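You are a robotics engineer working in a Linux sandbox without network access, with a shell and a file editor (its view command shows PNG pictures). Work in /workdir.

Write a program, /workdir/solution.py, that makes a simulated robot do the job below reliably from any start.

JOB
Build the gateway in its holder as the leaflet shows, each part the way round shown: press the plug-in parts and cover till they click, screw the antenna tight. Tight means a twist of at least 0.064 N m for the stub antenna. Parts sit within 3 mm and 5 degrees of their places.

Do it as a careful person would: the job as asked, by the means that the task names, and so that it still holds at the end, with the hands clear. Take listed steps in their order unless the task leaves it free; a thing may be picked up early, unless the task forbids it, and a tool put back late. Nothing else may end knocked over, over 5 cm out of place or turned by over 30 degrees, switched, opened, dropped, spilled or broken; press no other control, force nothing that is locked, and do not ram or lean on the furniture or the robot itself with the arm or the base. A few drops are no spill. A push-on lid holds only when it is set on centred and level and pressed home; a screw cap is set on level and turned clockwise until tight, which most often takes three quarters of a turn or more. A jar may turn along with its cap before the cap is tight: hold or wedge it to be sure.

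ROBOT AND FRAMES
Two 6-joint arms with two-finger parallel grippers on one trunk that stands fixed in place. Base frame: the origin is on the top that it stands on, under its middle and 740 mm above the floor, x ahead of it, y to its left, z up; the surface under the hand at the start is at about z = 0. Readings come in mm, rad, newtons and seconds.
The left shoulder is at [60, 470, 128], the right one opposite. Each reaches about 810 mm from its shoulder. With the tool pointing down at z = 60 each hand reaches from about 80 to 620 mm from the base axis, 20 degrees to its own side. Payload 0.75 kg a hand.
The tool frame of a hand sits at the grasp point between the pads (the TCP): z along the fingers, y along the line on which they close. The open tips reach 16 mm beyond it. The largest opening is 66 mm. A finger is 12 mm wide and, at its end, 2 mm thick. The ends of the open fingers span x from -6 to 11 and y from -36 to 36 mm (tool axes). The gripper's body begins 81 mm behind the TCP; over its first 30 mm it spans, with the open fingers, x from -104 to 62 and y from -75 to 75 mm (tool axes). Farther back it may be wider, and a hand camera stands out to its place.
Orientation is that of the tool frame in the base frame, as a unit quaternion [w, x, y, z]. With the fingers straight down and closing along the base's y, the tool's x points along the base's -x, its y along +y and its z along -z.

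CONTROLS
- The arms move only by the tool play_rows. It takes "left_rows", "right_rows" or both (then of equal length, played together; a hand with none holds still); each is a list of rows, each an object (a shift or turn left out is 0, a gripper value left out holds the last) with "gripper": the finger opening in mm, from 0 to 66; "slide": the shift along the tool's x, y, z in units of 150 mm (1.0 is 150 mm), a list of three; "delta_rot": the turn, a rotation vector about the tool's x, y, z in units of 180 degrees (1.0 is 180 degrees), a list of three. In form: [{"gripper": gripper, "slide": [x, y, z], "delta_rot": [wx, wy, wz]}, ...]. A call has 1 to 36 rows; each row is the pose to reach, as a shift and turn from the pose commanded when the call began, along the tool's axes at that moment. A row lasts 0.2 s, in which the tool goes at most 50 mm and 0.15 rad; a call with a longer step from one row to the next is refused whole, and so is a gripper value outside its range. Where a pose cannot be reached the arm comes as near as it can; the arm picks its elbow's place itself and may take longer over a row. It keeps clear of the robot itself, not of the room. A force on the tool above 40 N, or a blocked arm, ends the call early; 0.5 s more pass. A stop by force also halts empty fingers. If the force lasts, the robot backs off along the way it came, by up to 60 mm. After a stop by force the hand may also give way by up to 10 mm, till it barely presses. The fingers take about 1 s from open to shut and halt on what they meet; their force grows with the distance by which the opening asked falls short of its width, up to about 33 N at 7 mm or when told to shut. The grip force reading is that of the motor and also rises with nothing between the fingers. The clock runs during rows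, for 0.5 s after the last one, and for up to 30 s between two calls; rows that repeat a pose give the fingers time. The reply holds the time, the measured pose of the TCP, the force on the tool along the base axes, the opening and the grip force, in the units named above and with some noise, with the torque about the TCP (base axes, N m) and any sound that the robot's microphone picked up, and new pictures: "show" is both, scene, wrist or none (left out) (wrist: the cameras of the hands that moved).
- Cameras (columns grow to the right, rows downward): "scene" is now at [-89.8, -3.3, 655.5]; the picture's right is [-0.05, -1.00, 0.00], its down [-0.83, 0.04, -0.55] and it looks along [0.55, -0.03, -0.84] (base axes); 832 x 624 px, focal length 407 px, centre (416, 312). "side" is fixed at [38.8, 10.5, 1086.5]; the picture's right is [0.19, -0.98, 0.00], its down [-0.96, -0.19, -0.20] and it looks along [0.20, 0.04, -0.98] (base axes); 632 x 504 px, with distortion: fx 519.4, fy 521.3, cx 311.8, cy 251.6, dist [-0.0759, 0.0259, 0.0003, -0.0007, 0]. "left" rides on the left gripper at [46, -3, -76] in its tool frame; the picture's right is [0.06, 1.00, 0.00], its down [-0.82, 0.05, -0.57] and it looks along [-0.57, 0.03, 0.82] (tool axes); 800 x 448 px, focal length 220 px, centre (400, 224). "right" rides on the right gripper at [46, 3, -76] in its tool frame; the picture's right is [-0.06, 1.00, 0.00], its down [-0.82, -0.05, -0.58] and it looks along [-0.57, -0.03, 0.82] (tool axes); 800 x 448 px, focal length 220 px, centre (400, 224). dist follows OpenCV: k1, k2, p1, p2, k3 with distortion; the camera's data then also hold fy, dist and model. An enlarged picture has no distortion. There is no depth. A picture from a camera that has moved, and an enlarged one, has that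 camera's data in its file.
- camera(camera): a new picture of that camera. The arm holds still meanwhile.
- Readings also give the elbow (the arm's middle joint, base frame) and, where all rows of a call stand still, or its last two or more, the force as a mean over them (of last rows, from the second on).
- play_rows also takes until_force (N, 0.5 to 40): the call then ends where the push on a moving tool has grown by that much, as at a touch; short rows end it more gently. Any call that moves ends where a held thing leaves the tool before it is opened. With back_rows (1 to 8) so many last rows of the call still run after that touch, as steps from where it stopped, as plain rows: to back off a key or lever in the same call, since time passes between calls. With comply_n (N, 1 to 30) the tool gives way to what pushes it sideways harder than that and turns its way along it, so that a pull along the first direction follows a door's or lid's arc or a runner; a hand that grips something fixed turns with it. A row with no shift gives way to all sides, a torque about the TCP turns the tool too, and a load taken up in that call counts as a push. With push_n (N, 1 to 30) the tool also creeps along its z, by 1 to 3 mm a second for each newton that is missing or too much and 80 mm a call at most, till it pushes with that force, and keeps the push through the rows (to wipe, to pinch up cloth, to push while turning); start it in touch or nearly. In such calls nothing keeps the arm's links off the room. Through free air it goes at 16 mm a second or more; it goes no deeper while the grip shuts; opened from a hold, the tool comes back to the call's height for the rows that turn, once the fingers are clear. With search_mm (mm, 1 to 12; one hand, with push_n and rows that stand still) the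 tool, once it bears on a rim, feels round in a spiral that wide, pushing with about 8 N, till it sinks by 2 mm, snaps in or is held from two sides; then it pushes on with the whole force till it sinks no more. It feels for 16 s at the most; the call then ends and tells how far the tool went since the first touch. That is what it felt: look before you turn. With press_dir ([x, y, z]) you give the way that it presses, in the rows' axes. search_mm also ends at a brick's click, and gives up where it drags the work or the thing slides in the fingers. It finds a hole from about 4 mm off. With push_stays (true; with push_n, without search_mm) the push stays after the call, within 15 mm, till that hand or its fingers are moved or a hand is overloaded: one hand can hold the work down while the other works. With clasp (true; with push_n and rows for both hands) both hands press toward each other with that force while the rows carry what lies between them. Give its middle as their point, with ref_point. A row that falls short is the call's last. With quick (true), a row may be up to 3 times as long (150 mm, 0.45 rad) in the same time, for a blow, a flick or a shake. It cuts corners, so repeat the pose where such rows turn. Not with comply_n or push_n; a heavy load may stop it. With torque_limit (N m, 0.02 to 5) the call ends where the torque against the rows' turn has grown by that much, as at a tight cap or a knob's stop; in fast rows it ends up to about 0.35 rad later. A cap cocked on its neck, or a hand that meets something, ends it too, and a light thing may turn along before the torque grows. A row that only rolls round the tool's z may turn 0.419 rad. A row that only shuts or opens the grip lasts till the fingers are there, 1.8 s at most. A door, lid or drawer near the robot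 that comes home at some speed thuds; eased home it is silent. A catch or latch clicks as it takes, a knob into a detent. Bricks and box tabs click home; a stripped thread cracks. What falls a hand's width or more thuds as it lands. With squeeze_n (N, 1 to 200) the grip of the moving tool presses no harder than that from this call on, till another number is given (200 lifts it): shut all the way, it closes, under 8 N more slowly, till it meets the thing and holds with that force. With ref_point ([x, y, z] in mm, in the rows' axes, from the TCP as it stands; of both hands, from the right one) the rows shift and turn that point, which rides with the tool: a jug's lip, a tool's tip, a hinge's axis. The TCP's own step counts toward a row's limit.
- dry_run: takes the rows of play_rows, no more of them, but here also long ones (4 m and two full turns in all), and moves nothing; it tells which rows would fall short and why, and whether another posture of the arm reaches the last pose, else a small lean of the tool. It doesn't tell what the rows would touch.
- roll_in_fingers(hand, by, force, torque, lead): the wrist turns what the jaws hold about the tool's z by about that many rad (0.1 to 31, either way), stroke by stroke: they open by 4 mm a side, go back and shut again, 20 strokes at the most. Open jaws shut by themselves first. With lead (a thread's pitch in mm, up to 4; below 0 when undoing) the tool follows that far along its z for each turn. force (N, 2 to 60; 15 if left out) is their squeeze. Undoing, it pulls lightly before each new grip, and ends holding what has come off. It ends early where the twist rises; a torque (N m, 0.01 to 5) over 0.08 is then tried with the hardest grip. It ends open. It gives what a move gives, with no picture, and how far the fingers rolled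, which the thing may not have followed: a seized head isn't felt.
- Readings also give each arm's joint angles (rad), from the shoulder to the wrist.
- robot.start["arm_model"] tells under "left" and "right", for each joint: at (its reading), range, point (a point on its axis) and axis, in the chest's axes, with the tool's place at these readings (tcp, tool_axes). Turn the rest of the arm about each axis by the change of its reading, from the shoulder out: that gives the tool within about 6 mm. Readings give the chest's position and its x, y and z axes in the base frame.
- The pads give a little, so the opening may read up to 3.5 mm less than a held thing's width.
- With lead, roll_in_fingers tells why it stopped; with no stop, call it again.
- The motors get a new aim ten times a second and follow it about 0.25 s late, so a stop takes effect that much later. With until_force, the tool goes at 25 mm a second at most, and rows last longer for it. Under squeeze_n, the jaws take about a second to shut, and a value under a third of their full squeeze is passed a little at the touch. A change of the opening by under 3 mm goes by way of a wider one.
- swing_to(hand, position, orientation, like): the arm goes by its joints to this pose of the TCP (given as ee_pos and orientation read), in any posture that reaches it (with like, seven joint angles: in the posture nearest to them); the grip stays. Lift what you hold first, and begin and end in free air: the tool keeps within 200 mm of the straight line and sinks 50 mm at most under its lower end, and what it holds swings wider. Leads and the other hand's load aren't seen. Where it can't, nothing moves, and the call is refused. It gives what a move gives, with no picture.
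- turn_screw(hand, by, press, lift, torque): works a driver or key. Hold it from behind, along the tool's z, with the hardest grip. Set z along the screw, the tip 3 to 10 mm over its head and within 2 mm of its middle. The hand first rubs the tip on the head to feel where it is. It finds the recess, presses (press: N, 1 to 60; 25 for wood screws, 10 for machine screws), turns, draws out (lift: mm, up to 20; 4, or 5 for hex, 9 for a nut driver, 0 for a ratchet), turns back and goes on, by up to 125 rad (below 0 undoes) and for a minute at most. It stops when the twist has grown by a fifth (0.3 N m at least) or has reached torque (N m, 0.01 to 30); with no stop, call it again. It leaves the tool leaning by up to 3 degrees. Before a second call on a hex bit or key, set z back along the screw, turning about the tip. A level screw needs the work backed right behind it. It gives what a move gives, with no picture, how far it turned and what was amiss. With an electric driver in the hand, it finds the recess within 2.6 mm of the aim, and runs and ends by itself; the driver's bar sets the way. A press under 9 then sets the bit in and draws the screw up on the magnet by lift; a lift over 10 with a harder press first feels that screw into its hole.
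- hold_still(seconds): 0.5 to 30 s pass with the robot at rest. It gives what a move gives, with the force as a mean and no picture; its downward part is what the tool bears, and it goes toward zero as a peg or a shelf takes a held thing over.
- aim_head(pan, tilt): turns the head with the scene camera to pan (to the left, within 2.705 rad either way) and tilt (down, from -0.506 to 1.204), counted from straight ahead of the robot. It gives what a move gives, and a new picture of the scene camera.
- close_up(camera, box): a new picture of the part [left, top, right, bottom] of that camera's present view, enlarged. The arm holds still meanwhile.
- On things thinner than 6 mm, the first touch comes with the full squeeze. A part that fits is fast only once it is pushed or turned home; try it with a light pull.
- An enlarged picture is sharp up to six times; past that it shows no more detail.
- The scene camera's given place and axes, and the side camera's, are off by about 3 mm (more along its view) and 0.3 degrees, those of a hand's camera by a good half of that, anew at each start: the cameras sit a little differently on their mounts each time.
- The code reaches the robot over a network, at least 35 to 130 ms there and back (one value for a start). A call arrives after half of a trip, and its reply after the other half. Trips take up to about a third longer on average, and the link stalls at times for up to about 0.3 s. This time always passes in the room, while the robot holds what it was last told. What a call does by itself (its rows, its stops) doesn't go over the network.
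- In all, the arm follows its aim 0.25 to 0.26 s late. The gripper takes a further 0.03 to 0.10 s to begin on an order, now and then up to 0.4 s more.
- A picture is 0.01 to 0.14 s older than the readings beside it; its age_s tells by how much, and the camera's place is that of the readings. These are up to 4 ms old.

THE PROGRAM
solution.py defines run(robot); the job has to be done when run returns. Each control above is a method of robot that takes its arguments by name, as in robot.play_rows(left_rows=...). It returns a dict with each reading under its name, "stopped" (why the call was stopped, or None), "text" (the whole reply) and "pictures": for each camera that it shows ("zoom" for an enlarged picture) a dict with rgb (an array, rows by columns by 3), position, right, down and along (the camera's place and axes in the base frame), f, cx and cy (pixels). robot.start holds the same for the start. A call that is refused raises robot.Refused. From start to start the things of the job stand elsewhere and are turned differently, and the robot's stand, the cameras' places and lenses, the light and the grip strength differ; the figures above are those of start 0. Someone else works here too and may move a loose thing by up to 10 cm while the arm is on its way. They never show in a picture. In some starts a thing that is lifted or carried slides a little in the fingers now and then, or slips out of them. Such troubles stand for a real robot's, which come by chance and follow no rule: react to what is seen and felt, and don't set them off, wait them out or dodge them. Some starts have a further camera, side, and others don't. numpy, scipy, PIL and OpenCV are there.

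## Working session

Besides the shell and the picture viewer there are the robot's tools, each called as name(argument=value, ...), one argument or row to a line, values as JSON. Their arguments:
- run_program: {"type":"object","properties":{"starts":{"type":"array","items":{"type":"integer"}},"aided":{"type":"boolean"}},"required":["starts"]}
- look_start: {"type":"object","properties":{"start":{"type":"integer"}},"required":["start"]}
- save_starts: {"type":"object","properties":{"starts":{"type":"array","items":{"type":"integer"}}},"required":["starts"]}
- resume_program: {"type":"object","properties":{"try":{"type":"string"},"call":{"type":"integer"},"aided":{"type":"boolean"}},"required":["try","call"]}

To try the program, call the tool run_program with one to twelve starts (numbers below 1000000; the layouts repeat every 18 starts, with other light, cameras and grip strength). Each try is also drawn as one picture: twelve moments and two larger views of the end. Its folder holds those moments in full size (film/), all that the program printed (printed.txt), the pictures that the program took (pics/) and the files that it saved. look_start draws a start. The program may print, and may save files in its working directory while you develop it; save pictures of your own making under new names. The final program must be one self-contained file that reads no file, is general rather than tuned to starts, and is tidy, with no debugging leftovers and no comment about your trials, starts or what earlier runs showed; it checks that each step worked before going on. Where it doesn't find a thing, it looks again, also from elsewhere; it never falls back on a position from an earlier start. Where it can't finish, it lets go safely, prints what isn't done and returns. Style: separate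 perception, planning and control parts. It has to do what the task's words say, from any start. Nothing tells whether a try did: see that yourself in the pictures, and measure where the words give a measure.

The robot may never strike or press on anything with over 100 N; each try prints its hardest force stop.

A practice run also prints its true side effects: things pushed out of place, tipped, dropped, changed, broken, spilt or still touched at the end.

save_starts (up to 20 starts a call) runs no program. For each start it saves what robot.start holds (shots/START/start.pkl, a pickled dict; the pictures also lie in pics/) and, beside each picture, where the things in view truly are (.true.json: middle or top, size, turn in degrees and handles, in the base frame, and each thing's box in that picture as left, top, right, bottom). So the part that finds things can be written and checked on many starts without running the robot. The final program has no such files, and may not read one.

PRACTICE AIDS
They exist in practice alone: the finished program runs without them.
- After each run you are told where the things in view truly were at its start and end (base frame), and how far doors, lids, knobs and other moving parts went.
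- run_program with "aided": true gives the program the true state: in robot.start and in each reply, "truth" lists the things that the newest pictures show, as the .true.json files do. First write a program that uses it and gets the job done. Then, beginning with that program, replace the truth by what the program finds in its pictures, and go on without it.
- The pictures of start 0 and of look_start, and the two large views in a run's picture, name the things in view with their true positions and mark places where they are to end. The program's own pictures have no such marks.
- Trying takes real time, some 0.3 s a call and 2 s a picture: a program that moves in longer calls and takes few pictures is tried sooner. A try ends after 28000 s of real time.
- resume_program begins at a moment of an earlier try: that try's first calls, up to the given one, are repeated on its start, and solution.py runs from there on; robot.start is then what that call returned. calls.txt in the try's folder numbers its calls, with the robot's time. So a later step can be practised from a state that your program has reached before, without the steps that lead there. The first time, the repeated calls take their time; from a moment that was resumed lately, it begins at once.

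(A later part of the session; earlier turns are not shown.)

```bash
cd /workdir; cat src/i_job.py src/f_eyes.py; cat dev/probe.py dev/mk.sh
```

```text
# ======================================================================================
# The job
# ======================================================================================

ATTEMPTS = 8
DOWN = np.array([0.0, 0.0, -10.0])


class Job:
    def __init__(self, robot):
        self.robot, self.eyes = robot, Eyes(robot)
        self.arms = [Arm(robot, side) for side in ("left", "right")]
        self.leaflet, self.holder = Thing(LEAFLET), Thing(HOLDER)
        self.parts = [Thing(kind, seat) for kind, seat in STEPS]
        self.things = [self.leaflet, self.holder] + self.parts
        self.stand = stand_model([arm.chain.shoulder for arm in self.arms], self.eyes.lenses["scene"].pose[:3, 3])
        self.planner = Planner(self.arms, self.stand, self.things)
        self.working, self.map = set(self.arms), None

    def do(self):
        for arm in self.arms:
            self.eyes.find_mount(arm)
        self.survey()
        for part in self.parts:
            for _ in range(ATTEMPTS):
                self.advance(part)
                if part.fitted:
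                    break

    def park(self, arm):
        if arm in self.working:
            side = math.copysign(1, arm.chain.shoulder[1])
            self.go(arm, shift(*(arm.chain.shoulder + (200, 40 * side, 170))) @ about("y", 180), 66)
            self.working.discard(arm)

    def go(self, arm, tool, gap, part=None, in_tool=None):
        waypoints = self.planner.route(arm, tool, max(gap, arm.gap), part, in_tool)
        if waypoints is None:
            raise Setback("no clear way for the hand")
        self.working.add(arm)
        arm.travel(waypoints, gap if part is None else None, 55.0 if part is None else 40.0)

    def survey(self):
        for arm in self.arms:
            self.park(arm)
        view = self.eyes.whole("scene")
        search = Search([view], functools.partial(self.eyes.close_up, "scene"), self.things, [(self.stand, np.eye(4))])
        order = [LEAFLET, HOLDER, BOARD, COVER, ANTENNA, INPUT, RADIO, RELAY, CELL, SIGNAL, POWER]
        for thing in sorted(self.things, key=lambda t: order.index(t.kind)):
            if thing.pose is None:
                search.find(thing)
        self.map = search.map

    def assembly(self, for_kind=None):
        """What has been built so far as one kind of thing, with most trust in what the next part goes onto."""
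        model = Model()
        model.add(HOLDER.model, np.eye(4), 1.0 if for_kind in (None, BOARD, COVER) else 0.1)
        for part in self.parts:
            if part.fitted:
                model.add(part.kind.model, part.seat, 0.5 if part.kind.small else 1.0)
        return Kind("gateway", model, {})

    def take_bearings(self, arm, for_kind=None, load=(), leeway=0):
        """Measures where the tool truly is from how its camera sees the holder."""
        fit = self.eyes.fixed(arm, self.assembly(for_kind), self.holder.pose, load, leeway)
        if fit.score < 0.35:
            raise Setback("the hand's camera does not make out the holder")
        arm.calibrate(self.holder.pose @ inverse(fit.pose) @ arm.tool)

    def employ(self, arm):
        for other in self.arms:
            if other is not arm:
                self.park(other)
        if not arm.calibrated:
            toward = (self.holder.pose[:3, 3] - arm.chain.shoulder) * (1, 1, 0)
            spot = arm.chain.shoulder * (1, 1, 0) + unit(toward) * min(np.linalg.norm(toward) - 10, 520) + UP * 125
            self.go(arm, shift(*spot) @ about("z", heading(toward)) @ about("y", 180), 66)
            self.take_bearings(arm, leeway=30)

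    def advance(self, part):
        move = self.inspect(part)
        in_tool = self.pick(part, move)
        if move.final:
            self.fit(part, move, in_tool)
        else:
            self.set_down(part, move, in_tool)

    def inspect(self, part):
        """Brings a hand over a part, and settles on a move from what that hand's camera shows."""
        seat = self.holder.pose @ part.seat
        move = self.planner.plan(part, seat, self.map.is_bare)
        surveyed = apply(part.pose, part.kind.middle)
        for _ in range(4):
            if move is None:
                raise Setback(f"no way to grip the {part.kind.name}")
            arm = move.arm
            self.employ(arm)
            self.go(arm, look_pose(part.kind, part.pose @ move.grip.tool), min(move.grip.width + 30, 66))
            part.pose = self.eyes.lying(arm, part, self.things)
            if part.pose is None:
                raise Setback(f"the {part.kind.name} is not where it was")
            drift = apply(part.pose, part.kind.middle) - surveyed
            move = self.planner.plan(part, seat, self.map.is_bare, arm, shift(*drift * (np.linalg.norm(drift) < 15)))
            if move is not None and move.arm is arm:
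                distance, angle = apart(look_pose(part.kind, part.pose @ move.grip.tool), arm.tool)
                if distance < 30 and angle < 16:
                    return move
        raise Setback(f"the {part.kind.name} does not keep still")

    def pick(self, part, move):
        """Grips and lifts a part. Gives its pose in the tool's frame."""
        arm, kind = move.arm, part.kind
        grasp = part.pose @ move.grip.tool
        standoff = FINGERTIP[2] - apply(inverse(move.grip.tool), kind.corners)[:, 2].min() + 4
        arm.settle(grasp @ shift(z=-min(standoff, 24)), grasp[:3, 2] * 10, 1.0, move.opening)
        arm.glide(grasp, stride=6)
        if arm.miss(grasp) > 1.3:
            arm.settle(grasp, grasp[:3, 2] * 10, 1.0)
        in_tool = inverse(move.grip.tool)
        in_tool[[0, 2], 3] = (inverse(arm.tool) @ pose(arm.tool @ in_tool, part.pose[:3, 3]))[[0, 2], 3]
        arm.set_gap(0)
        self.check_grip(arm, move.grip)
        arm.glide(shift(z=kind.entry + HOVER) @ grasp, stride=8)
        self.check_grip(arm, move.grip)
        return in_tool

    @staticmethod
    def check_grip(arm, grip):
        if not -5 < arm.gap - grip.width < 2.5:
            raise Setback("the fingers do not hold the part as planned")

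    def measure_hold(self, arm, kind, in_tool):
        fit = self.eyes.held(arm, kind, in_tool)
        if fit.score < 0.35:
            raise Setback(f"the {kind.name} is not seen in the fingers")
        return inverse(arm.tool) @ fit.pose

    def fit(self, part, move, in_tool):
        arm, kind, seat = move.arm, part.kind, move.target
        self.go(arm, shift(z=kind.entry + HOVER) @ seat @ inverse(in_tool), arm.gap, part, in_tool)
        in_tool = self.measure_hold(arm, kind, in_tool)
        self.take_bearings(arm, kind, [(kind.model, arm.tool @ in_tool)], leeway=12)
        arm.settle(shift(z=kind.entry + 4) @ seat @ inverse(in_tool), DOWN, 0.8)
        in_tool = self.measure_hold(arm, kind, in_tool)
        self.take_bearings(arm, kind, [(kind.model, arm.tool @ in_tool)])
        hover = shift(z=kind.entry + 3) @ seat @ inverse(in_tool)
        arm.settle(hover, DOWN, 0.4)
        arm.glide(shift(z=-2) @ seat @ inverse(in_tool), stride=3)
        self.press(arm, kind, seat, in_tool)
        arm.relax()
        arm.set_gap(move.grip.width + 5)
        arm.glide(arm.tool @ shift(z=-LOOK_BACK[True]), stride=8)
        part.pose, part.fitted = seat, True

    def press(self, arm, kind, seat, in_tool):
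        pass

    def set_down(self, part, move, in_tool):
        pass


def run(robot):
    Job(robot).do()
# ======================================================================================
# Perception: taking pictures for a purpose
# ======================================================================================


class Eyes:
    """The scene camera and the two hand cameras."""

    def __init__(self, robot):
        self.robot = robot
        pictures = robot.start["pictures"]
        self.balance = {name: white_balance(picture) for name, picture in pictures.items()}
        self.lenses = {name: View(picture) for name, picture in pictures.items()}
        self.mounts = {}

    def whole(self, camera, camera_pose=None):
        return View(self.robot.camera(camera=camera)["pictures"][camera], self.balance[camera], camera_pose)

    def close_up(self, camera, points, camera_pose=None, most=6.0):
        """An enlarged view that holds the given points."""
        lens = self.lenses[camera]
        pixels = lens.pixels(apply(inverse(lens.pose if camera_pose is None else camera_pose), points))
        low, high = np.clip(pixels.min(0), 0, lens.size), np.clip(pixels.max(0), 0, lens.size)
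        half = lens.size / 2 * np.clip(((high - low) / lens.size).max(), 1 / most, 1)
        if half[0] > 0.45 * lens.size[0]:
            return self.whole(camera, camera_pose)
        middle = np.clip((low + high) / 2, half, lens.size - half)
        box = [int(round(side)) for side in np.r_[middle - half, middle + half]]
        return View(self.robot.close_up(camera=camera, box=box)["pictures"]["zoom"], self.balance[camera], camera_pose)

    def find_mount(self, arm):
        """Works out where a hand's camera sits from how it sees the fingers. The arm is still where it began."""
        told = inverse(arm.reading) @ self.lenses[arm.side].pose
        fingers = finger_model(arm.gap)
        tips = around(FINGERTIP, (12, arm.gap / 2 + 10, 12))
        sights = [(View(self.robot.start["pictures"][arm.side], self.balance[arm.side], told), ()),
                  (self.close_up(arm.side, tips, told), ())]
        rough = Fit(fingers, sights[:1], np.eye(4), stiffness(3, 0.2), (12, 8, 5, 3), up=-UP)
        fit = Fit(fingers, sights, rough.pose, stiffness(3, 0.2), (5, 3), prior=np.eye(4), up=-UP)
        self.mounts[arm.side] = inverse(fit.pose) @ told

    def from_hand(self, arm, points=None, most=6.0):
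        """A view of a hand's camera, and the fingers that stand in it."""
        tool = arm.tool
        camera_pose = tool @ self.mounts[arm.side]
        view = self.whole(arm.side, camera_pose) if points is None else self.close_up(arm.side, points, camera_pose, most)
        return view, [(finger_model(arm.gap), tool)]

    def lying(self, arm, thing, things):
        """The pose of a loose thing under a hand, or None if it is not there."""
        kind, middle = thing.kind, apply(thing.pose, thing.kind.middle)
        leeway = 18
        view, fingers = self.from_hand(arm, around(middle, np.r_[[0.4 * kind.span + leeway] * 2, kind.size[2] / 2]))
        others = fingers + placed(things, without=thing)
        guesses = [thing.pose] + (resting_poses(kind, np.r_[middle[:2], kind.lowest(thing.pose)]) if kind.small else [])
        sighting = recognise(view, kind, guesses, leeway, others, height_doubt=8.0)
        if not sighting.sure:
            return None
        fit = Fit(kind.model, [(view, others)], sighting.pose, stiffness(8, 6), (5, 3), spacing=4.0)
        return kind.tidied(fit.pose)

    def held(self, arm, kind, in_tool):
        """The fit of a part in the fingers, starting from its expected pose in the tool's frame."""
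        expected = arm.tool @ in_tool
        view, fingers = self.from_hand(arm, apply(expected, around(kind.middle, kind.size / 2 + 7)))
        weights = stiffness((3, 0.7, 3), (2, 6, 2), arm.tool)
        rough = Sighting(view, kind, expected, fingers, 3.0)
        fits = [Fit(kind.model, [(view, fingers)], start, weights, reaches, prior=expected, spacing=4.0)
                for start, reaches in ((expected, (16, 9, 5, 3)), (rough.pose, (5, 3)))]
        return max(fits, key=lambda fit: fit.score)

    def fixed(self, arm, kind, place, load=(), leeway=0):
        """The fit of a thing whose true pose is known, as a hand's camera shows it."""
        view, fingers = self.from_hand(arm, apply(place, around(kind.middle, kind.size / 2 + 4 + leeway)))
        others = fingers + list(load)
        starts = [place]
        if leeway:
            starts.append(Patch(view, apply(place, kind.middle), kind.span, leeway, others).slide(kind, place)[1])
        weights = stiffness(leeway + 2, 3 if leeway else 0.7)
        reaches = (20, 12, 7, 4, 3) if leeway else (7, 4, 3)
        return max((Fit(kind.model, [(view, others)], start, weights, reaches, prior=place) for start in starts),
                   key=lambda fit: fit.support)


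def around(point, reach):
    """The corners of a box about a point."""
    return point + np.array(list(itertools.product((-1, 1), repeat=3))) * reach


def placed(things, without=None):
    return [(thing.kind.model, thing.pose) for thing in things if thing.pose is not None and thing is not without]


def levelled(view, kind, place):
    """A big thing's pose, laid flat on the table and still in the same line of sight."""
    middle = view.on_level(view.project(apply(place, kind.middle)), kind.middle[2])
    return kind.resting(np.eye(4), heading(place[:3, 0]), np.r_[middle[:2], 0.0])


class Search:
    """Looks for lost things in what one camera shows."""

    def __init__(self, views, close_up, things, fixtures):
        self.view, self.close_up, self.things, self.fixtures = views[0], close_up, things, fixtures
        self.map = ColourMap(views)
        for model, place in fixtures:
            self.map.explain(model, place, wholly=True)
        for thing in things:
            if thing.pose is not None and not thing.fitted:
                self.map.explain(thing.kind.model, thing.pose, wholly=not thing.kind.small)

    def find(self, thing):
        kind = thing.kind
        for spot in self.map.spots(kind, 4):
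            others = placed(self.things) + self.fixtures
            view, sighting = self.leaflet(spot) if kind is LEAFLET else self.part(kind, spot, others)
            if sighting.sure and not self.is_taken(kind, sighting.pose):
                thing.pose = sighting.pose if kind.small else levelled(view, kind, sighting.pose)
                self.map.explain(kind.model, thing.pose, wholly=not kind.small)
                return

    def part(self, kind, spot, others):
        leeway = 25 if kind.small else 55
        view = self.close_up(around(spot + UP * kind.middle[2], np.r_[[0.4 * kind.span + leeway] * 2, 0]))
        return view, recognise(view, kind, resting_poses(kind, spot), leeway, others)

    def leaflet(self, spot):
        for leeway in (200, 60):
            facing = heading(spot) - 90
            guesses = [LEAFLET.resting(np.eye(4), facing + yaw, spot) for yaw in range(-45, 46, 5)]
            sighting = recognise(self.view, LEAFLET, guesses, leeway)
            spot = np.r_[apply(sighting.pose, LEAFLET.middle)[:2], 0.0]
        return self.view, sighting

    def is_taken(self, kind, place):
        middle = apply(place, kind.middle)
        return any(np.linalg.norm(apply(thing.pose, thing.kind.middle) - middle) < 9
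                   for thing in self.things if thing.pose is not None and thing.kind.small)




# ---- development probe (not part of the final program) ----
import time as _time
from PIL import Image as _Image
np.set_printoptions(precision=1, suppress=True, linewidth=200)
_S = dict(n=0, job=None, t0=_time.time())
def _v(a, p=1): return '[' + ' '.join('%.*f' % (p, x) for x in a) + ']'
def _d(step): return _v(step[:3]) + _v(np.degrees(step[3:]))
def _now():
    j = _S['job']; return '%5.1f' % max(a.reply['time_s'] for a in j.arms) if j else ''
def _say(*a): print(_now(), *a, flush=True)
def _over(view, m, T, others, name):
    e = Edges(view, m, T, others, 4); im = np.clip(view.smooth, 0, 255).astype(np.uint8)
    if len(e.points):
        u = view.project(apply(T, e.points)); f, s = e.search(T, 3); r, _ = e.misfit(T, f)
        for a, ss, rr in zip(u, s, r):
            cv2.circle(im, tuple(int(x) for x in np.round((a - .5) * 16)), 12, (0, 255, 255) if ss > .15 and abs(rr) < 1.5 else (255, 0, 255), -1, cv2.LINE_AA, 4)
    _S['n'] += 1; _Image.fromarray(im).save('o%03d_%s.jpg' % (_S['n'], name.replace(' ', '')), quality=88); return 'o%03d' % _S['n']
def _wrap(cls, name):
    def deco(f):
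        old = getattr(cls, name); setattr(cls, name, lambda *a, **k: f(old, *a, **k))
    return deco
@_wrap(Job, '__init__')
def _(old, s, robot): old(s, robot); _S['job'] = s
@_wrap(Eyes, 'from_hand')
def _(old, s, *a, **k): r = old(s, *a, **k); _S['view'] = r; return r
@_wrap(Eyes, 'lying')
def _(old, s, arm, thing, things):
    p0 = thing.pose; r = old(s, arm, thing, things); v, f = _S['view']
    _say(' lying', _over(v, thing.kind.model, p0 if r is None else r, f, 'lying' + thing.kind.name), 'LOST' if r is None else _v(apply(r, thing.kind.middle) - apply(p0, thing.kind.middle)) + ' turn %.0f lean %.1f low %.1f' % (apart(r, p0)[1], lean(r[:3, 2]), thing.kind.lowest(r))); return r
@_wrap(Eyes, 'held')
def _(old, s, arm, kind, in_tool):
    r = old(s, arm, kind, in_tool); v, f = _S['view']
    _say(' held', _over(v, kind.model, r.pose, f, 'held' + kind.name), '%.2f' % r.score, _d(difference(inverse(arm.tool) @ r.pose, in_tool)), 'doubt', _v(r.doubt(), 2), 'gap', arm.gap); return r
@_wrap(Eyes, 'fixed')
def _(old, s, arm, kind, place, load=(), leeway=0):
    r = old(s, arm, kind, place, load, leeway); v, f = _S['view']
    tip = apply(arm.tool, FINGERTIP); step = difference(r.pose, place); step[:3] = apply(r.pose @ inverse(place), tip) - tip
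    _say(' fixed', _over(v, kind.model, r.pose, f + list(load), 'fixed'), '%.2f n%.0f' % (r.score, r.support), _d(step), 'doubt', _v(r.doubt(), 2)); return r
@_wrap(Arm, 'settle')
def _(old, s, tool, *a, **k):
    n = _S.get('plays', 0); old(s, tool, *a, **k); _say(' settle x%d' % (_S['plays'] - n), _d(difference(s.tool, tool)))
@_wrap(Arm, 'play')
def _(old, s, *a, **k):
    _S['plays'] = _S.get('plays', 0) + 1
    try: old(s, *a, **k)
    finally:
        for l in s.reply['text'].split('\n'):
            if not re.match(r'(time_s|left_|right_|chest|head|(left|right) joints allow|truth)', l) and l.strip(): _say('  text:', l[:260])
@_wrap(Planner, 'plan')
def _(old, s, part, *a, **k):
    t = _time.process_time(); m = old(s, part, *a, **k)
    _say('plan', part.kind.name, _v(part.pose[:3, 3], 0), None if m is None else '%s w%.0f open%.0f tilt%.0f %s cost %.1f' % (m.arm.side, m.grip.width, m.opening, lean(-m.grip.tool[:3, 2]), 'seat' if m.final else 'STAGE' + _v(m.target[:3, 3], 0), m.cost), '%.1fs' % (_time.process_time() - t)); return m
#!/bin/sh
cd /workdir; cat src/*.py > solution.py; for f in "$@"; do cat dev/$f.py >> solution.py; done; python3 -m py_compile solution.py && echo built
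```

```bash
cd /workdir; cat src/d_fit.py src/e_find.py; cat dev/x3.py dev/x1.py dev/e5.py
```

```text
# ======================================================================================
# Perception: pictures, and fitting models to them
# ======================================================================================


def tones(colours):
    """Two hue coordinates and a lightly weighted brightness, which change little with the light."""
    logs = np.log(np.asarray(colours, np.float32) + 14)
    red, green, blue = logs[..., 0], logs[..., 1], logs[..., 2]
    return np.stack([red - green, (red + green) / 2 - blue, (red + green + blue) / 6], axis=-1)


def having_hue(pixels, colour, tolerance):
    close = np.linalg.norm((tones(pixels) - tones(colour))[:, :2], axis=1) < tolerance
    return pixels[close & (pixels.max(1) > 70)]


def white_balance(picture):
    """Gains for red, green and blue that give the table in a picture its usual colour."""
    pixels = np.asarray(picture["rgb"], np.float32)[::4, ::4].reshape(-1, 3)
    table = np.array(TABLE, float)
    for tolerance in (0.28, 0.18, 0.12):
        alike = having_hue(pixels, table, tolerance)
        if len(alike) > 200:
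            table = np.median(alike, axis=0)
    return TABLE / table


class View:
    """A picture, evened out in colour and exposure, and its camera's pose (x right, y down, z ahead)."""

    def __init__(self, picture, balance=1.0, camera_pose=None):
        rgb = np.asarray(picture["rgb"], np.float32) * np.asarray(balance, np.float32)
        pixels = rgb[::6, ::6].reshape(-1, 3)
        levels = np.concatenate([having_hue(pixels, colour, 0.16).mean(1) / np.mean(colour) for colour in (TABLE, MAT)])
        exposure = np.median(levels) if len(levels) > 0.15 * len(pixels) else pixels.mean() / 105
        self.smooth = cv2.GaussianBlur(rgb / np.float32(np.clip(exposure, 0.6, 1.6)), (0, 0), 0.9)
        self.focal, self.middle = float(picture["f"]), np.array([picture["cx"], picture["cy"]], float)
        self.size = np.array(rgb.shape[1::-1])
        axes = np.array([picture["right"], picture["down"], picture["along"]], float).T
        told = pose(Rotation.from_matrix(axes).as_matrix(), picture["position"])
        self.pose = told if camera_pose is None else camera_pose

    def pixels(self, local):
        return local[..., :2] / np.maximum(local[..., 2:], 1.0) * self.focal + self.middle

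    def project(self, points):
        return self.pixels(apply(inverse(self.pose), points))

    def rays(self, pixels):
        """Directions in the camera's frame, one unit deep."""
        flat = (np.asarray(pixels, float) - self.middle) / self.focal
        return np.concatenate([flat, np.ones_like(flat[..., :1])], axis=-1)

    def on_level(self, pixels, z):
        """Where the rays through these pixels meet a level plane."""
        rays = self.rays(pixels) @ self.pose[:3, :3].T
        return self.pose[:3, 3] + rays * (z - self.pose[2, 3]) / np.minimum(rays[..., 2:], -1e-3)

    def shows(self, pixels, margin=0):
        return np.all((pixels > margin) & (pixels < self.size - margin), axis=-1)

    def sample(self, pixels):
        grid = (pixels - 0.5).astype(np.float32)
        return cv2.remap(self.smooth, grid[..., 0], grid[..., 1], cv2.INTER_LINEAR, borderMode=cv2.BORDER_REPLICATE)


class Hits:
    """What the rays through some pixels meet first among things, given as (model, pose) pairs."""

    def __init__(self, view, things, pixels, up=UP):
        count = len(pixels)
        self.depth = np.full(count, np.inf)
        self.thing, self.solid = np.full(count, -1), np.full(count, -1)
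        self.colour, self.normal = np.full((count, 3), np.nan), np.zeros((count, 3))
        rays = view.rays(pixels)
        for number, (model, place) in enumerate(things):
            local = inverse(view.pose) @ place
            eye = inverse(local)[:3, 3]
            directions = rays @ local[:3, :3]
            for index, solid in enumerate(model.solids):
                corners = apply(local, solid.corners)
                if corners[:, 2].max() < 1:
                    continue
                chosen = np.arange(count)
                if corners[:, 2].min() > 1:
                    outline = view.pixels(corners)
                    low, high = outline.min(0), outline.max(0)
                    chosen = np.flatnonzero((pixels[:, 0] >= low[0]) & (pixels[:, 0] <= high[0])
                                            & (pixels[:, 1] >= low[1]) & (pixels[:, 1] <= high[1]))
                if not len(chosen):
                    continue
                slope = directions[chosen] @ solid.normals.T + 1e-12
                reach = (solid.offsets - solid.normals @ eye) / slope
                entries = np.where(slope < 0, reach, -np.inf)
                face, entry = entries.argmax(1), entries.max(1)
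                hit = (entry < np.where(slope > 0, reach, np.inf).min(1)) & (entry > 0) & (entry < self.depth[chosen])
                chosen = chosen[hit]
                self.depth[chosen], self.thing[chosen], self.solid[chosen] = entry[hit], number, index
                self.normal[chosen] = solid.normals[face[hit]] @ place[:3, :3].T
                self.colour[chosen] = np.nan if solid.colour is None else solid.colour
        self.colour *= (0.62 + 0.38 * np.clip(self.normal @ up, 0, 1))[:, None]


class Edges:
    """Points on the edges of a model that a view should show, with the colours on their two sides."""

    def __init__(self, view, model, place, others=(), spacing=7.0, up=UP):
        self.view = view
        local = inverse(view.pose) @ place
        ends = np.concatenate([solid.edges for solid in model.solids])
        owner = np.concatenate([np.full(len(solid.edges), i) for i, solid in enumerate(model.solids)])
        trust = np.array([solid.trust for solid in model.solids])[owner]
        flat = view.pixels(apply(local, ends))
        lengths = np.minimum(np.linalg.norm(flat[:, 1] - flat[:, 0], axis=1), 2000)
        counts = np.where((lengths > 1.2) & (trust > 0), np.ceil(lengths / spacing), 0).astype(int)
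        edge = np.repeat(np.arange(len(ends)), counts)
        share = (np.arange(len(edge)) - np.repeat(np.cumsum(counts) - counts, counts) + 0.5) / counts[edge]
        points = ends[edge, 0] + share[:, None] * (ends[edge, 1] - ends[edge, 0])
        seen = apply(local, points)
        keep = view.shows(view.pixels(seen), 4) & (seen[:, 2] > 20)
        edge, points, seen = edge[keep], points[keep], seen[keep]
        across = unit(flat[edge, 1] - flat[edge, 0])[:, ::-1] * (1, -1)
        pixels, n = view.pixels(seen), len(edge)
        things = [(model, place)] + list(others)
        hits = Hits(view, things, np.vstack([pixels - 0.05 * across, pixels + 0.05 * across,
                                             pixels - 1.8 * across, pixels + 1.8 * across]), up)
        depth, solid, thing = (a.reshape(4, n) for a in (hits.depth, hits.solid, hits.thing))
        colour, normal = hits.colour.reshape(4, n, 3), hits.normal.reshape(4, n, 3)
        own = (thing[:2] == 0) & (solid[:2] == owner[edge])
        visible = own.any(0) & (depth[:2].min(0) > seen[:, 2] - 0.4)
        visible &= ~((thing[2:] > 0) & (depth[2:] < seen[:, 2] - 1)).any(0)
        known = ~np.isnan(colour[..., 0])
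        plain = np.nan_to_num(colour, nan=0.0)
        sharp = (np.abs(plain[0] - plain[1]).max(1) > 8) | (known[0] != known[1])
        contrast = np.linalg.norm(plain[3] - plain[2], axis=1)
        outline = known[2] != known[3]
        inside = own.all(0)
        creases = np.array([solid.creases for solid in model.solids])[owner[edge]]
        keep = visible & sharp & (outline | (contrast > 25)) & (creases | ~inside)
        keep &= ~inside | (np.sum(normal[0] * normal[1], axis=1) < 0.85)
        self.points, self.across, self.edge = points[keep], across[keep], edge[keep]
        self.sides = colour[2:, keep]
        self.weight = (trust[edge] * np.minimum(lengths[edge] / counts[edge] / spacing, 1)
                       * np.where(inside, 0.3, 1.0))[keep]

    def search(self, place, reach):
        """Looks across each edge for the step in colour that suits it. Gives places and strengths."""
        pixels = self.view.project(apply(place, self.points))
        steps = np.arange(-reach - 3, reach + 4)
        lines = pixels[:, None] + steps[None, :, None] * self.across[:, None]
        along = 1.2 * self.across[:, None, ::-1] * (1, -1)
        profile = (self.view.sample(lines - along) + self.view.sample(lines + along)) / 2
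        slope = profile[:, 3:-1] - profile[:, 1:-3]
        steepness = np.linalg.norm(slope, axis=2)
        left, middle, right = steepness[:, :-2], steepness[:, 1:-1], steepness[:, 2:]
        before, after = tones(profile[:, :-6]), tones(profile[:, 6:])
        first, second = tones(self.sides[0])[:, None], tones(self.sides[1])[:, None]
        expected = np.where(np.isnan(second), after, second) - np.where(np.isnan(first), before, first)
        suits = np.clip(np.sum(unit(expected) * unit(after - before), axis=2), 0, 1) ** 2
        likeness = np.exp(-np.nan_to_num(np.sum((before - first) ** 2, axis=2)) / 1.2
                          - np.nan_to_num(np.sum((after - second) ** 2, axis=2)) / 1.2)
        strength = suits * likeness * middle ** 2 / (middle ** 2 + 14 ** 2)
        strength *= (middle >= left) & (middle > right) & self.view.shows(lines[:, 3:-3], 2)
        best = np.argmax(strength * np.exp(-0.5 * (steps[3:-3] / (reach + 1)) ** 2), axis=1)
        pick = np.arange(len(best)), best
        fraction = 0.5 * (left[pick] - right[pick]) / np.minimum(left[pick] - 2 * middle[pick] + right[pick], -1e-6)
        found = pixels + (steps[3:-3][best] + np.clip(fraction, -0.5, 0.5))[:, None] * self.across
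        return found, strength[pick]

    def misfit(self, place, found):
        """How far each found edge lies from the model's (pixels), and its change with the pose."""
        view = self.view
        world = apply(place, self.points)
        local = apply(inverse(view.pose), world)
        gradient = np.c_[self.across, -np.sum(self.across * local[:, :2], axis=1) / local[:, 2]]
        gradient = (gradient * view.focal / local[:, 2:]) @ view.pose[:3, :3].T
        return (np.sum((found - view.pixels(local)) * self.across, axis=1),
                np.c_[gradient, np.cross(world - place[:3, 3], gradient)])


def stiffness(millimetres, degrees, axes=np.eye(3)):
    """Weights that tie a fit to its prior pose, from the doubt along and about three axes."""
    doubt = np.r_[np.broadcast_to(millimetres, 3), np.radians(np.broadcast_to(degrees, 3))]
    frame = np.kron(np.eye(2), axes[:3, :3])
    return frame @ np.diag(doubt ** -2.0) @ frame.T


class Fit:
    """The pose at which a model's edges best match those in some views.

    score is the share of the model's visible edges that were found where they should be.
    """

    def __init__(self, model, sights, start, weights, reaches=(12, 7, 4, 3), prior=None, up=UP, spacing=7.0):
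        self.pose, self.score, self.support, self.certainty = start, 0.0, 0.0, weights
        prior = start if prior is None else prior
        for reach in reaches:
            edges = [Edges(view, model, self.pose, others, spacing, up) for view, others in sights]
            edges = [e for e in edges if len(e.points) > 3]
            if not edges:
                self.score = 0.0
                return
            weight = np.concatenate([e.weight for e in edges])
            for _ in range(2):
                matches = [e.search(self.pose, reach) for e in edges]
                strength = np.concatenate([match[1] for match in matches])
                for width in (1.0, 0.6, 0.35, 0.3):
                    parts = [e.misfit(self.pose, match[0]) for e, match in zip(edges, matches)]
                    misfit, change = (np.concatenate(part) for part in zip(*parts))
                    trust = 0.5 * weight * strength / (1 + (misfit / (width * (reach + 1))) ** 2) ** 2
                    self.certainty = change.T @ (change * trust[:, None]) + weights
                    pull = change.T @ (trust * misfit) + weights @ difference(prior, self.pose)
                    self.pose = nudged(self.pose, np.linalg.solve(self.certainty, pull))
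            self.support = float(np.sum(weight * np.minimum(strength / 0.35, 1) * np.exp(-(misfit / 1.8) ** 2)))
            self.score = self.support / float(weight.sum())

    def doubt(self):
        """Standard errors of the position (mm) and of the turn (degrees), at their worst."""
        spread = np.linalg.inv(self.certainty)
        return (math.sqrt(np.linalg.eigvalsh(spread[:3, :3])[-1]),
                math.degrees(math.sqrt(np.linalg.eigvalsh(spread[3:, 3:])[-1])))


# ======================================================================================
# Perception: finding things
# ======================================================================================

TOP_SHADES, SIDE_SHADES = (0.7, 0.9, 1.15), (0.35, 0.55, 0.85)
PALETTE = {TABLE: (0.6, 0.8, 1.0, 1.2), MAT: (0.6, 0.8, 1.0, 1.2), BLACK: (0.7, 1.2), SLATE: (0.85, 1.15),
           LIGHT: (0.7, 0.9, 1.2), BLUE: (0.9, 1.15), GREEN: (0.5, 0.75, 1.1), YELLOW: (0.45, 0.7, 1.05),
           ORANGE: (0.45, 0.7, 1.05), PURPLE: (0.6, 1.0)}


def mismatch(picture_tones, colour, shades):
    """Squared distance of each pixel's tone from the nearest shade of a colour."""
    return np.min([np.sum((picture_tones - tone) ** 2, axis=-1) for tone in tones(np.outer(shades, colour))], axis=0)


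def nearest_colour(colours):
    picture_tones = tones(colours)
    return np.argmin([mismatch(picture_tones, colour, shades) for colour, shades in PALETTE.items()], axis=0)


class ColourMap:
    """The table from above, as one mask for each colour of the palette."""

    CELL, CORNER, CELLS = 2.0, np.array([-90.0, -640.0]), (430, 620)

    def __init__(self, views):
        cells = np.moveaxis(np.indices(self.CELLS), 0, -1)
        self.points = np.dstack([self.CORNER + cells * self.CELL, np.full(self.CELLS, 10.0)])
        self.view = views[0]
        colours = np.full(self.points.shape, TABLE, np.float32)
        for view in views:
            pixels = view.project(self.points)
            shown = view.shows(pixels, 1)
            colours[shown] = view.sample(pixels)[shown]
        labels = nearest_colour(colours)
        self.masks = {colour: labels == number for number, colour in enumerate(PALETTE)}
        self.bare = self.masks[TABLE].copy()

    def explain(self, model, place, wholly):
        """Takes the colours of a known thing off the map; with wholly, all that its outline covers."""
        hits = Hits(self.view, [(model, place)], self.view.project(self.points[::2, ::2]).reshape(-1, 2))
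        labels = np.where(hits.thing == 0, nearest_colour(np.nan_to_num(hits.colour)), -1)
        labels = np.kron(labels.reshape(self.points[::2, ::2].shape[:2]), np.ones((2, 2), int))
        for number, colour in enumerate(PALETTE):
            own = labels >= 0 if wholly or colour in (BLACK, SLATE, LIGHT) else labels == number
            self.masks[colour] &= cv2.dilate(own.astype(np.uint8), np.ones((7, 7), np.uint8)) == 0

    def spots(self, kind, count):
        """The places whose colours best suit a kind of thing."""
        spread = max(kind.size[:2].max(), 0.7 * kind.size[2]) / self.CELL / 2.4
        score = np.ones(self.CELLS, np.float32)
        for colour, area in kind.areas.items():
            mask = self.masks[colour].astype(np.float32)
            near, around = (cv2.GaussianBlur(mask, (0, 0), s) * 2 * math.pi * (s * self.CELL) ** 2 / area
                            for s in (spread, 2.5 * spread))
            score *= near / (near + 0.5) / (1 + (around / 4) ** 2)
        spots = []
        for _ in range(count):
            cell = np.unravel_index(score.argmax(), score.shape)
            if score[cell] < 0.15 ** len(kind.areas):
                break
            middle = self.view.on_level(self.view.project(self.points[cell]), 3 + kind.middle[2])
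            spots.append(np.r_[middle[:2], 3.0])
            cv2.circle(score, (int(cell[1]), int(cell[0])), int(2.2 * spread), 0, -1)
        return spots

    def is_bare(self, spot, radius):
        return self.bare[np.linalg.norm(self.points[..., :2] - spot[:2], axis=-1) < radius].mean() > 0.97


class Patch:
    """A coarse cut-out of a view, in which a model is slid about to where its colours fit best."""

    HALF, LIMIT = 22, 0.12

    def __init__(self, view, centre, span, leeway, others):
        self.view, self.centre = view, view.project(centre)
        scale = view.focal / max(apply(inverse(view.pose), centre)[2], 30.0)
        self.step = 0.56 * span * scale / self.HALF
        self.leeway = int(leeway * scale / self.step) + 1
        pixels = self.grid(self.HALF + self.leeway)
        blur = 0.25 * self.step * np.array([(-1, -1), (-1, 1), (1, -1), (1, 1)])
        self.tones = tones(np.mean([view.sample(pixels + offset) for offset in blur], axis=0))
        hidden = Hits(view, others, pixels.reshape(-1, 2)).thing.reshape(pixels.shape[:2]) >= 0
        self.usable = view.shows(pixels) & ~hidden
        self.ground = np.minimum(*(mismatch(self.tones, colour, PALETTE[colour]) for colour in (TABLE, MAT)))
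        self.gains = {}

    def grid(self, half):
        steps = np.arange(-half, half + 1) * self.step
        return self.centre + np.stack(np.meshgrid(steps, steps), axis=-1)

    def gain(self, colour, on_top):
        """How much better than the bare ground a colour explains each pixel, from -1 to 1."""
        if (colour, on_top) not in self.gains:
            own = mismatch(self.tones, colour, TOP_SHADES if on_top else SIDE_SHADES)
            gain = np.exp(-own / self.LIMIT) - np.exp(-self.ground / self.LIMIT * 2)
            self.gains[colour, on_top] = (gain * self.usable).astype(np.float32)
        return self.gains[colour, on_top]

    def scores(self, model, place):
        """The summed gain of a model for every shift, and the number of cells that it covers."""
        pixels = self.grid(self.HALF)
        hits = Hits(self.view, [(model, place)], pixels.reshape(-1, 2))
        colours = list({solid.colour for solid in model.solids} - {None})
        numbers = np.array([colours.index(s.colour) if s.colour else -1 for s in model.solids] + [-1])[hits.solid]
        total = np.zeros((2 * self.leeway + 1,) * 2, np.float32)
        for (number, colour), on_top in itertools.product(enumerate(colours), (True, False)):
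            mask = (numbers == number) & ((hits.normal[:, 2] > 0.6) == on_top)
            if mask.any():
                mask = mask.reshape(pixels.shape[:2]).astype(np.float32)
                total += cv2.matchTemplate(self.gain(colour, on_top), mask, cv2.TM_CCORR)
        return total, max(int(np.sum(numbers >= 0)), 1)

    def slide(self, kind, place):
        """The gain at the best level shift of a thing, and its pose there."""
        total, _ = self.scores(kind.model, place)
        row, column = np.unravel_index(total.argmax(), total.shape)
        middle = apply(place, kind.middle)
        pixel = self.view.project(middle) + (np.array([column, row]) - self.leeway) * self.step
        return float(total[row, column]), shift(*(self.view.on_level(pixel, middle[2]) - middle)) @ place


class Sighting:
    """A fitted pose of a thing, and how well its edges and its colours agree with the view."""

    def __init__(self, view, kind, start, others, height_doubt, rough=True):
        tilt_doubt = 10.0 if kind.small else 1.5
        scale = view.focal / np.linalg.norm(apply(start, kind.middle) - view.pose[:3, 3])
        reach = int(np.clip(0.07 * kind.span * scale, 4, 18))
        fit = Fit(kind.model, [(view, others)], start, stiffness((20, 20, height_doubt), (tilt_doubt, tilt_doubt, 15)),
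                  (reach, (reach + 5) // 2, 4, 3) if rough else (4, 3),
                  spacing=float(np.clip(kind.span * scale / 45, 2.5, 7)))
        patch = Patch(view, apply(fit.pose, kind.middle), kind.span, 0, others)
        total, cells = patch.scores(kind.model, fit.pose)
        self.pose, self.edges, self.fill = kind.tidied(fit.pose), fit.score, float(total.max()) / cells
        self.merit = fit.support * fit.score ** 2 * math.sqrt(max(self.fill, 0.0))
        self.sure = self.edges > 0.55 and self.fill > 0.12


def resting_poses(kind, spot):
    """Every way in which a thing may lie at a spot, in steps of a turn fine enough to start a fit."""
    places = []
    for rest in kind.rests:
        round_from_above = kind.axis is not None and abs(rest[2, kind.axis]) > 0.9
        period = 1 if round_from_above else kind.period if rest[2, 2] > 0.9 else 360
        places += [kind.resting(rest, yaw, spot) for yaw in np.arange(0, period, 15 if kind.small else 10)]
    return places


def twins(view, kind, place):
    """The other poses in which a box shows the same outline: turned over, or mirrored in depth."""
    middle = apply(place, kind.middle)
    sight = unit(middle - view.pose[:3, 3])
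    mirrored = pose((np.eye(3) - 2 * np.outer(sight, sight)) @ place[:3, :3] * (1, 1, -1), middle) @ shift(*-kind.middle)
    return [mirrored] + [start @ kind.turned(axis, 180) for start in (place, mirrored) for axis in "xyz"]


def recognise(view, kind, guesses, leeway, others=(), height_doubt=3.0, tries=4):
    """The best sighting of a thing, starting from some guessed poses that may be leeway mm off."""
    patch = Patch(view, apply(guesses[0], kind.middle), kind.span, leeway, others)
    ranked = sorted((patch.slide(kind, guess) for guess in guesses), key=lambda entry: -entry[0])
    starts = []
    for _, place in ranked:
        if len(starts) < tries and all(apart(place, start)[1] > 20 for start in starts):
            starts.append(place)
    sightings = [Sighting(view, kind, start, others, height_doubt) for start in starts]
    if kind.small and len(guesses) > 1:
        best = max(sightings, key=lambda sighting: sighting.merit).pose
        sightings += [Sighting(view, kind, twin, others, height_doubt, rough=False) for twin in twins(view, kind, best)]
    return max(sightings, key=lambda sighting: sighting.merit * (1.0 if sighting.pose[2, 2] > -0.5 else 0.85))
G=[0]
def run(robot):
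    j=Job(robot); rng=np.random.default_rng(0)
    class Log:
        def __getattr__(s,n):
            def f(**k):
                r=getattr(robot,n)(**k); return r
            return f
    old=Arm.play
    def play(s,*a,**k):
        old(s,*a,**k); print('   ',s.side[0],_v(s.sense,0),'err',_v((G[0]-s.joints)*1000),'lead',_v((s.command-s.joints)*1000),_v(difference(s.tool,s.chain.tool_at(G[0]))[:3]))
    for a in j.arms: j.park(a)
    Arm.play=play
    for arm,P in((j.arms[0],[(279,0,70,90),(150,250,70,0)]),(j.arms[1],[(421,-54,70,90),(279,-47,70,-90)])):
        for x,y,z,yaw in P:
            T=shift(x,y,z)@about('z',yaw)@about('y',180)
            G[0]=arm.aim(shift(z=25)@T); j.go(arm,shift(z=25)@T,30)
            G[0]=arm.aim(T); arm.settle(T,DOWN,0.3)
            G[0]=arm.aim(shift(z=-8)@T); arm.glide(shift(z=-8)@T,stride=3); G[0]=arm.aim(shift(z=25)@T); arm.glide(shift(z=25)@T,stride=8)
        Arm.play=old; j.park(arm); Arm.play=play
import pickle
_L=[]
def _press(s, arm, kind, seat, in_tool):
    def show(tag):
        st=difference(arm.tool@in_tool,seat); _say(tag,_d(st),'F',_v(arm.force),_v(arm.reply[arm.side+'_torque'],2),'dq',_v((arm.command-arm.joints)*1000,0),'gap',arm.gap)
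        _L.append(dict(kind=kind.name,side=arm.side,q=arm.joints,c=arm.command,F=arm.force,T=arm.reply[arm.side+'_torque']))
    show('down')
    for depth in (5,8,12,16,20,25,30)[:2 if kind is BOARD else 9]:
        arm.glide(shift(z=-depth)@seat@inverse(in_tool),stride=3); show('press %d'%depth)
        if 'click' in arm.reply['text'] or arm.force[2]>30: break
    s.measure_hold(arm,kind,in_tool)
    pickle.dump(_L,open('press.pkl','wb'))
Job.press=_press
def run(robot):
    j=Job(robot); j.parts=j.parts[:4]; j.do()
def run(robot):
    x=X2(robot); t0=time.time(); rng=np.random.default_rng(1); H=('left','right')
    P={'left':np.array([280,130,90.]),'right':np.array([330,-90,90.])}
    for h in H:
        x.goto(h,P[h]+[0,0,40],Rd)
        try: x.swing(h,P[h],Rd)
        except robot.Refused as e: print(h,e); x.goto(h,P[h],Rd)
    def both(seq,tag):
        kw={}
        for h in H:
            p0,R0=x.cmd[h]
            kw[h+'_rows']=[dict(slide=(R0.T@(p-p0)/150).tolist(),delta_rot=(Rot.from_matrix(R0.T@R).as_rotvec()/np.pi).tolist()) for p,R in seq[h]]
            x.cmd[h]=seq[h][-1]
        x.rec(robot.play_rows(**kw),tag)
    for i in range(6): both({h:[(P[h],Rd)] for h in H},'noop')
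    for i in range(3): x.rec(robot.hold_still(seconds=2),'noop')
    for a in range(3):
        for s in list(range(1,7))+list(range(5,-7,-1))+list(range(-5,1)):
            both({h:[(P[h]+np.eye(3)[a]*s,Rd)] for h in H},'stair%d'%a)
    q0={h:x.solve(h,P[h],Rd) for h in H}
    x.save(); A=np.array([8,14,-14,6,7,7])*1e-3
    for name,pat in(('plain',[0]),('d1',[1.6,-1.4,1.2,-1,.8,0]),('d3',[1.5,1.5,-1.2,-1.2,1,1,0]),('side',[2,2,1,0]),('side2',[2,2,1.6,1.2,.8,.4,0,0])):
        for i in range(10):
            d=rng.normal(0,.006,6)
            both({h:[x.K[h].fk(q0[h]+d+A*f) for f in pat] for h in H},name); x.save()
    x.save(); print(time.time()-t0)
```

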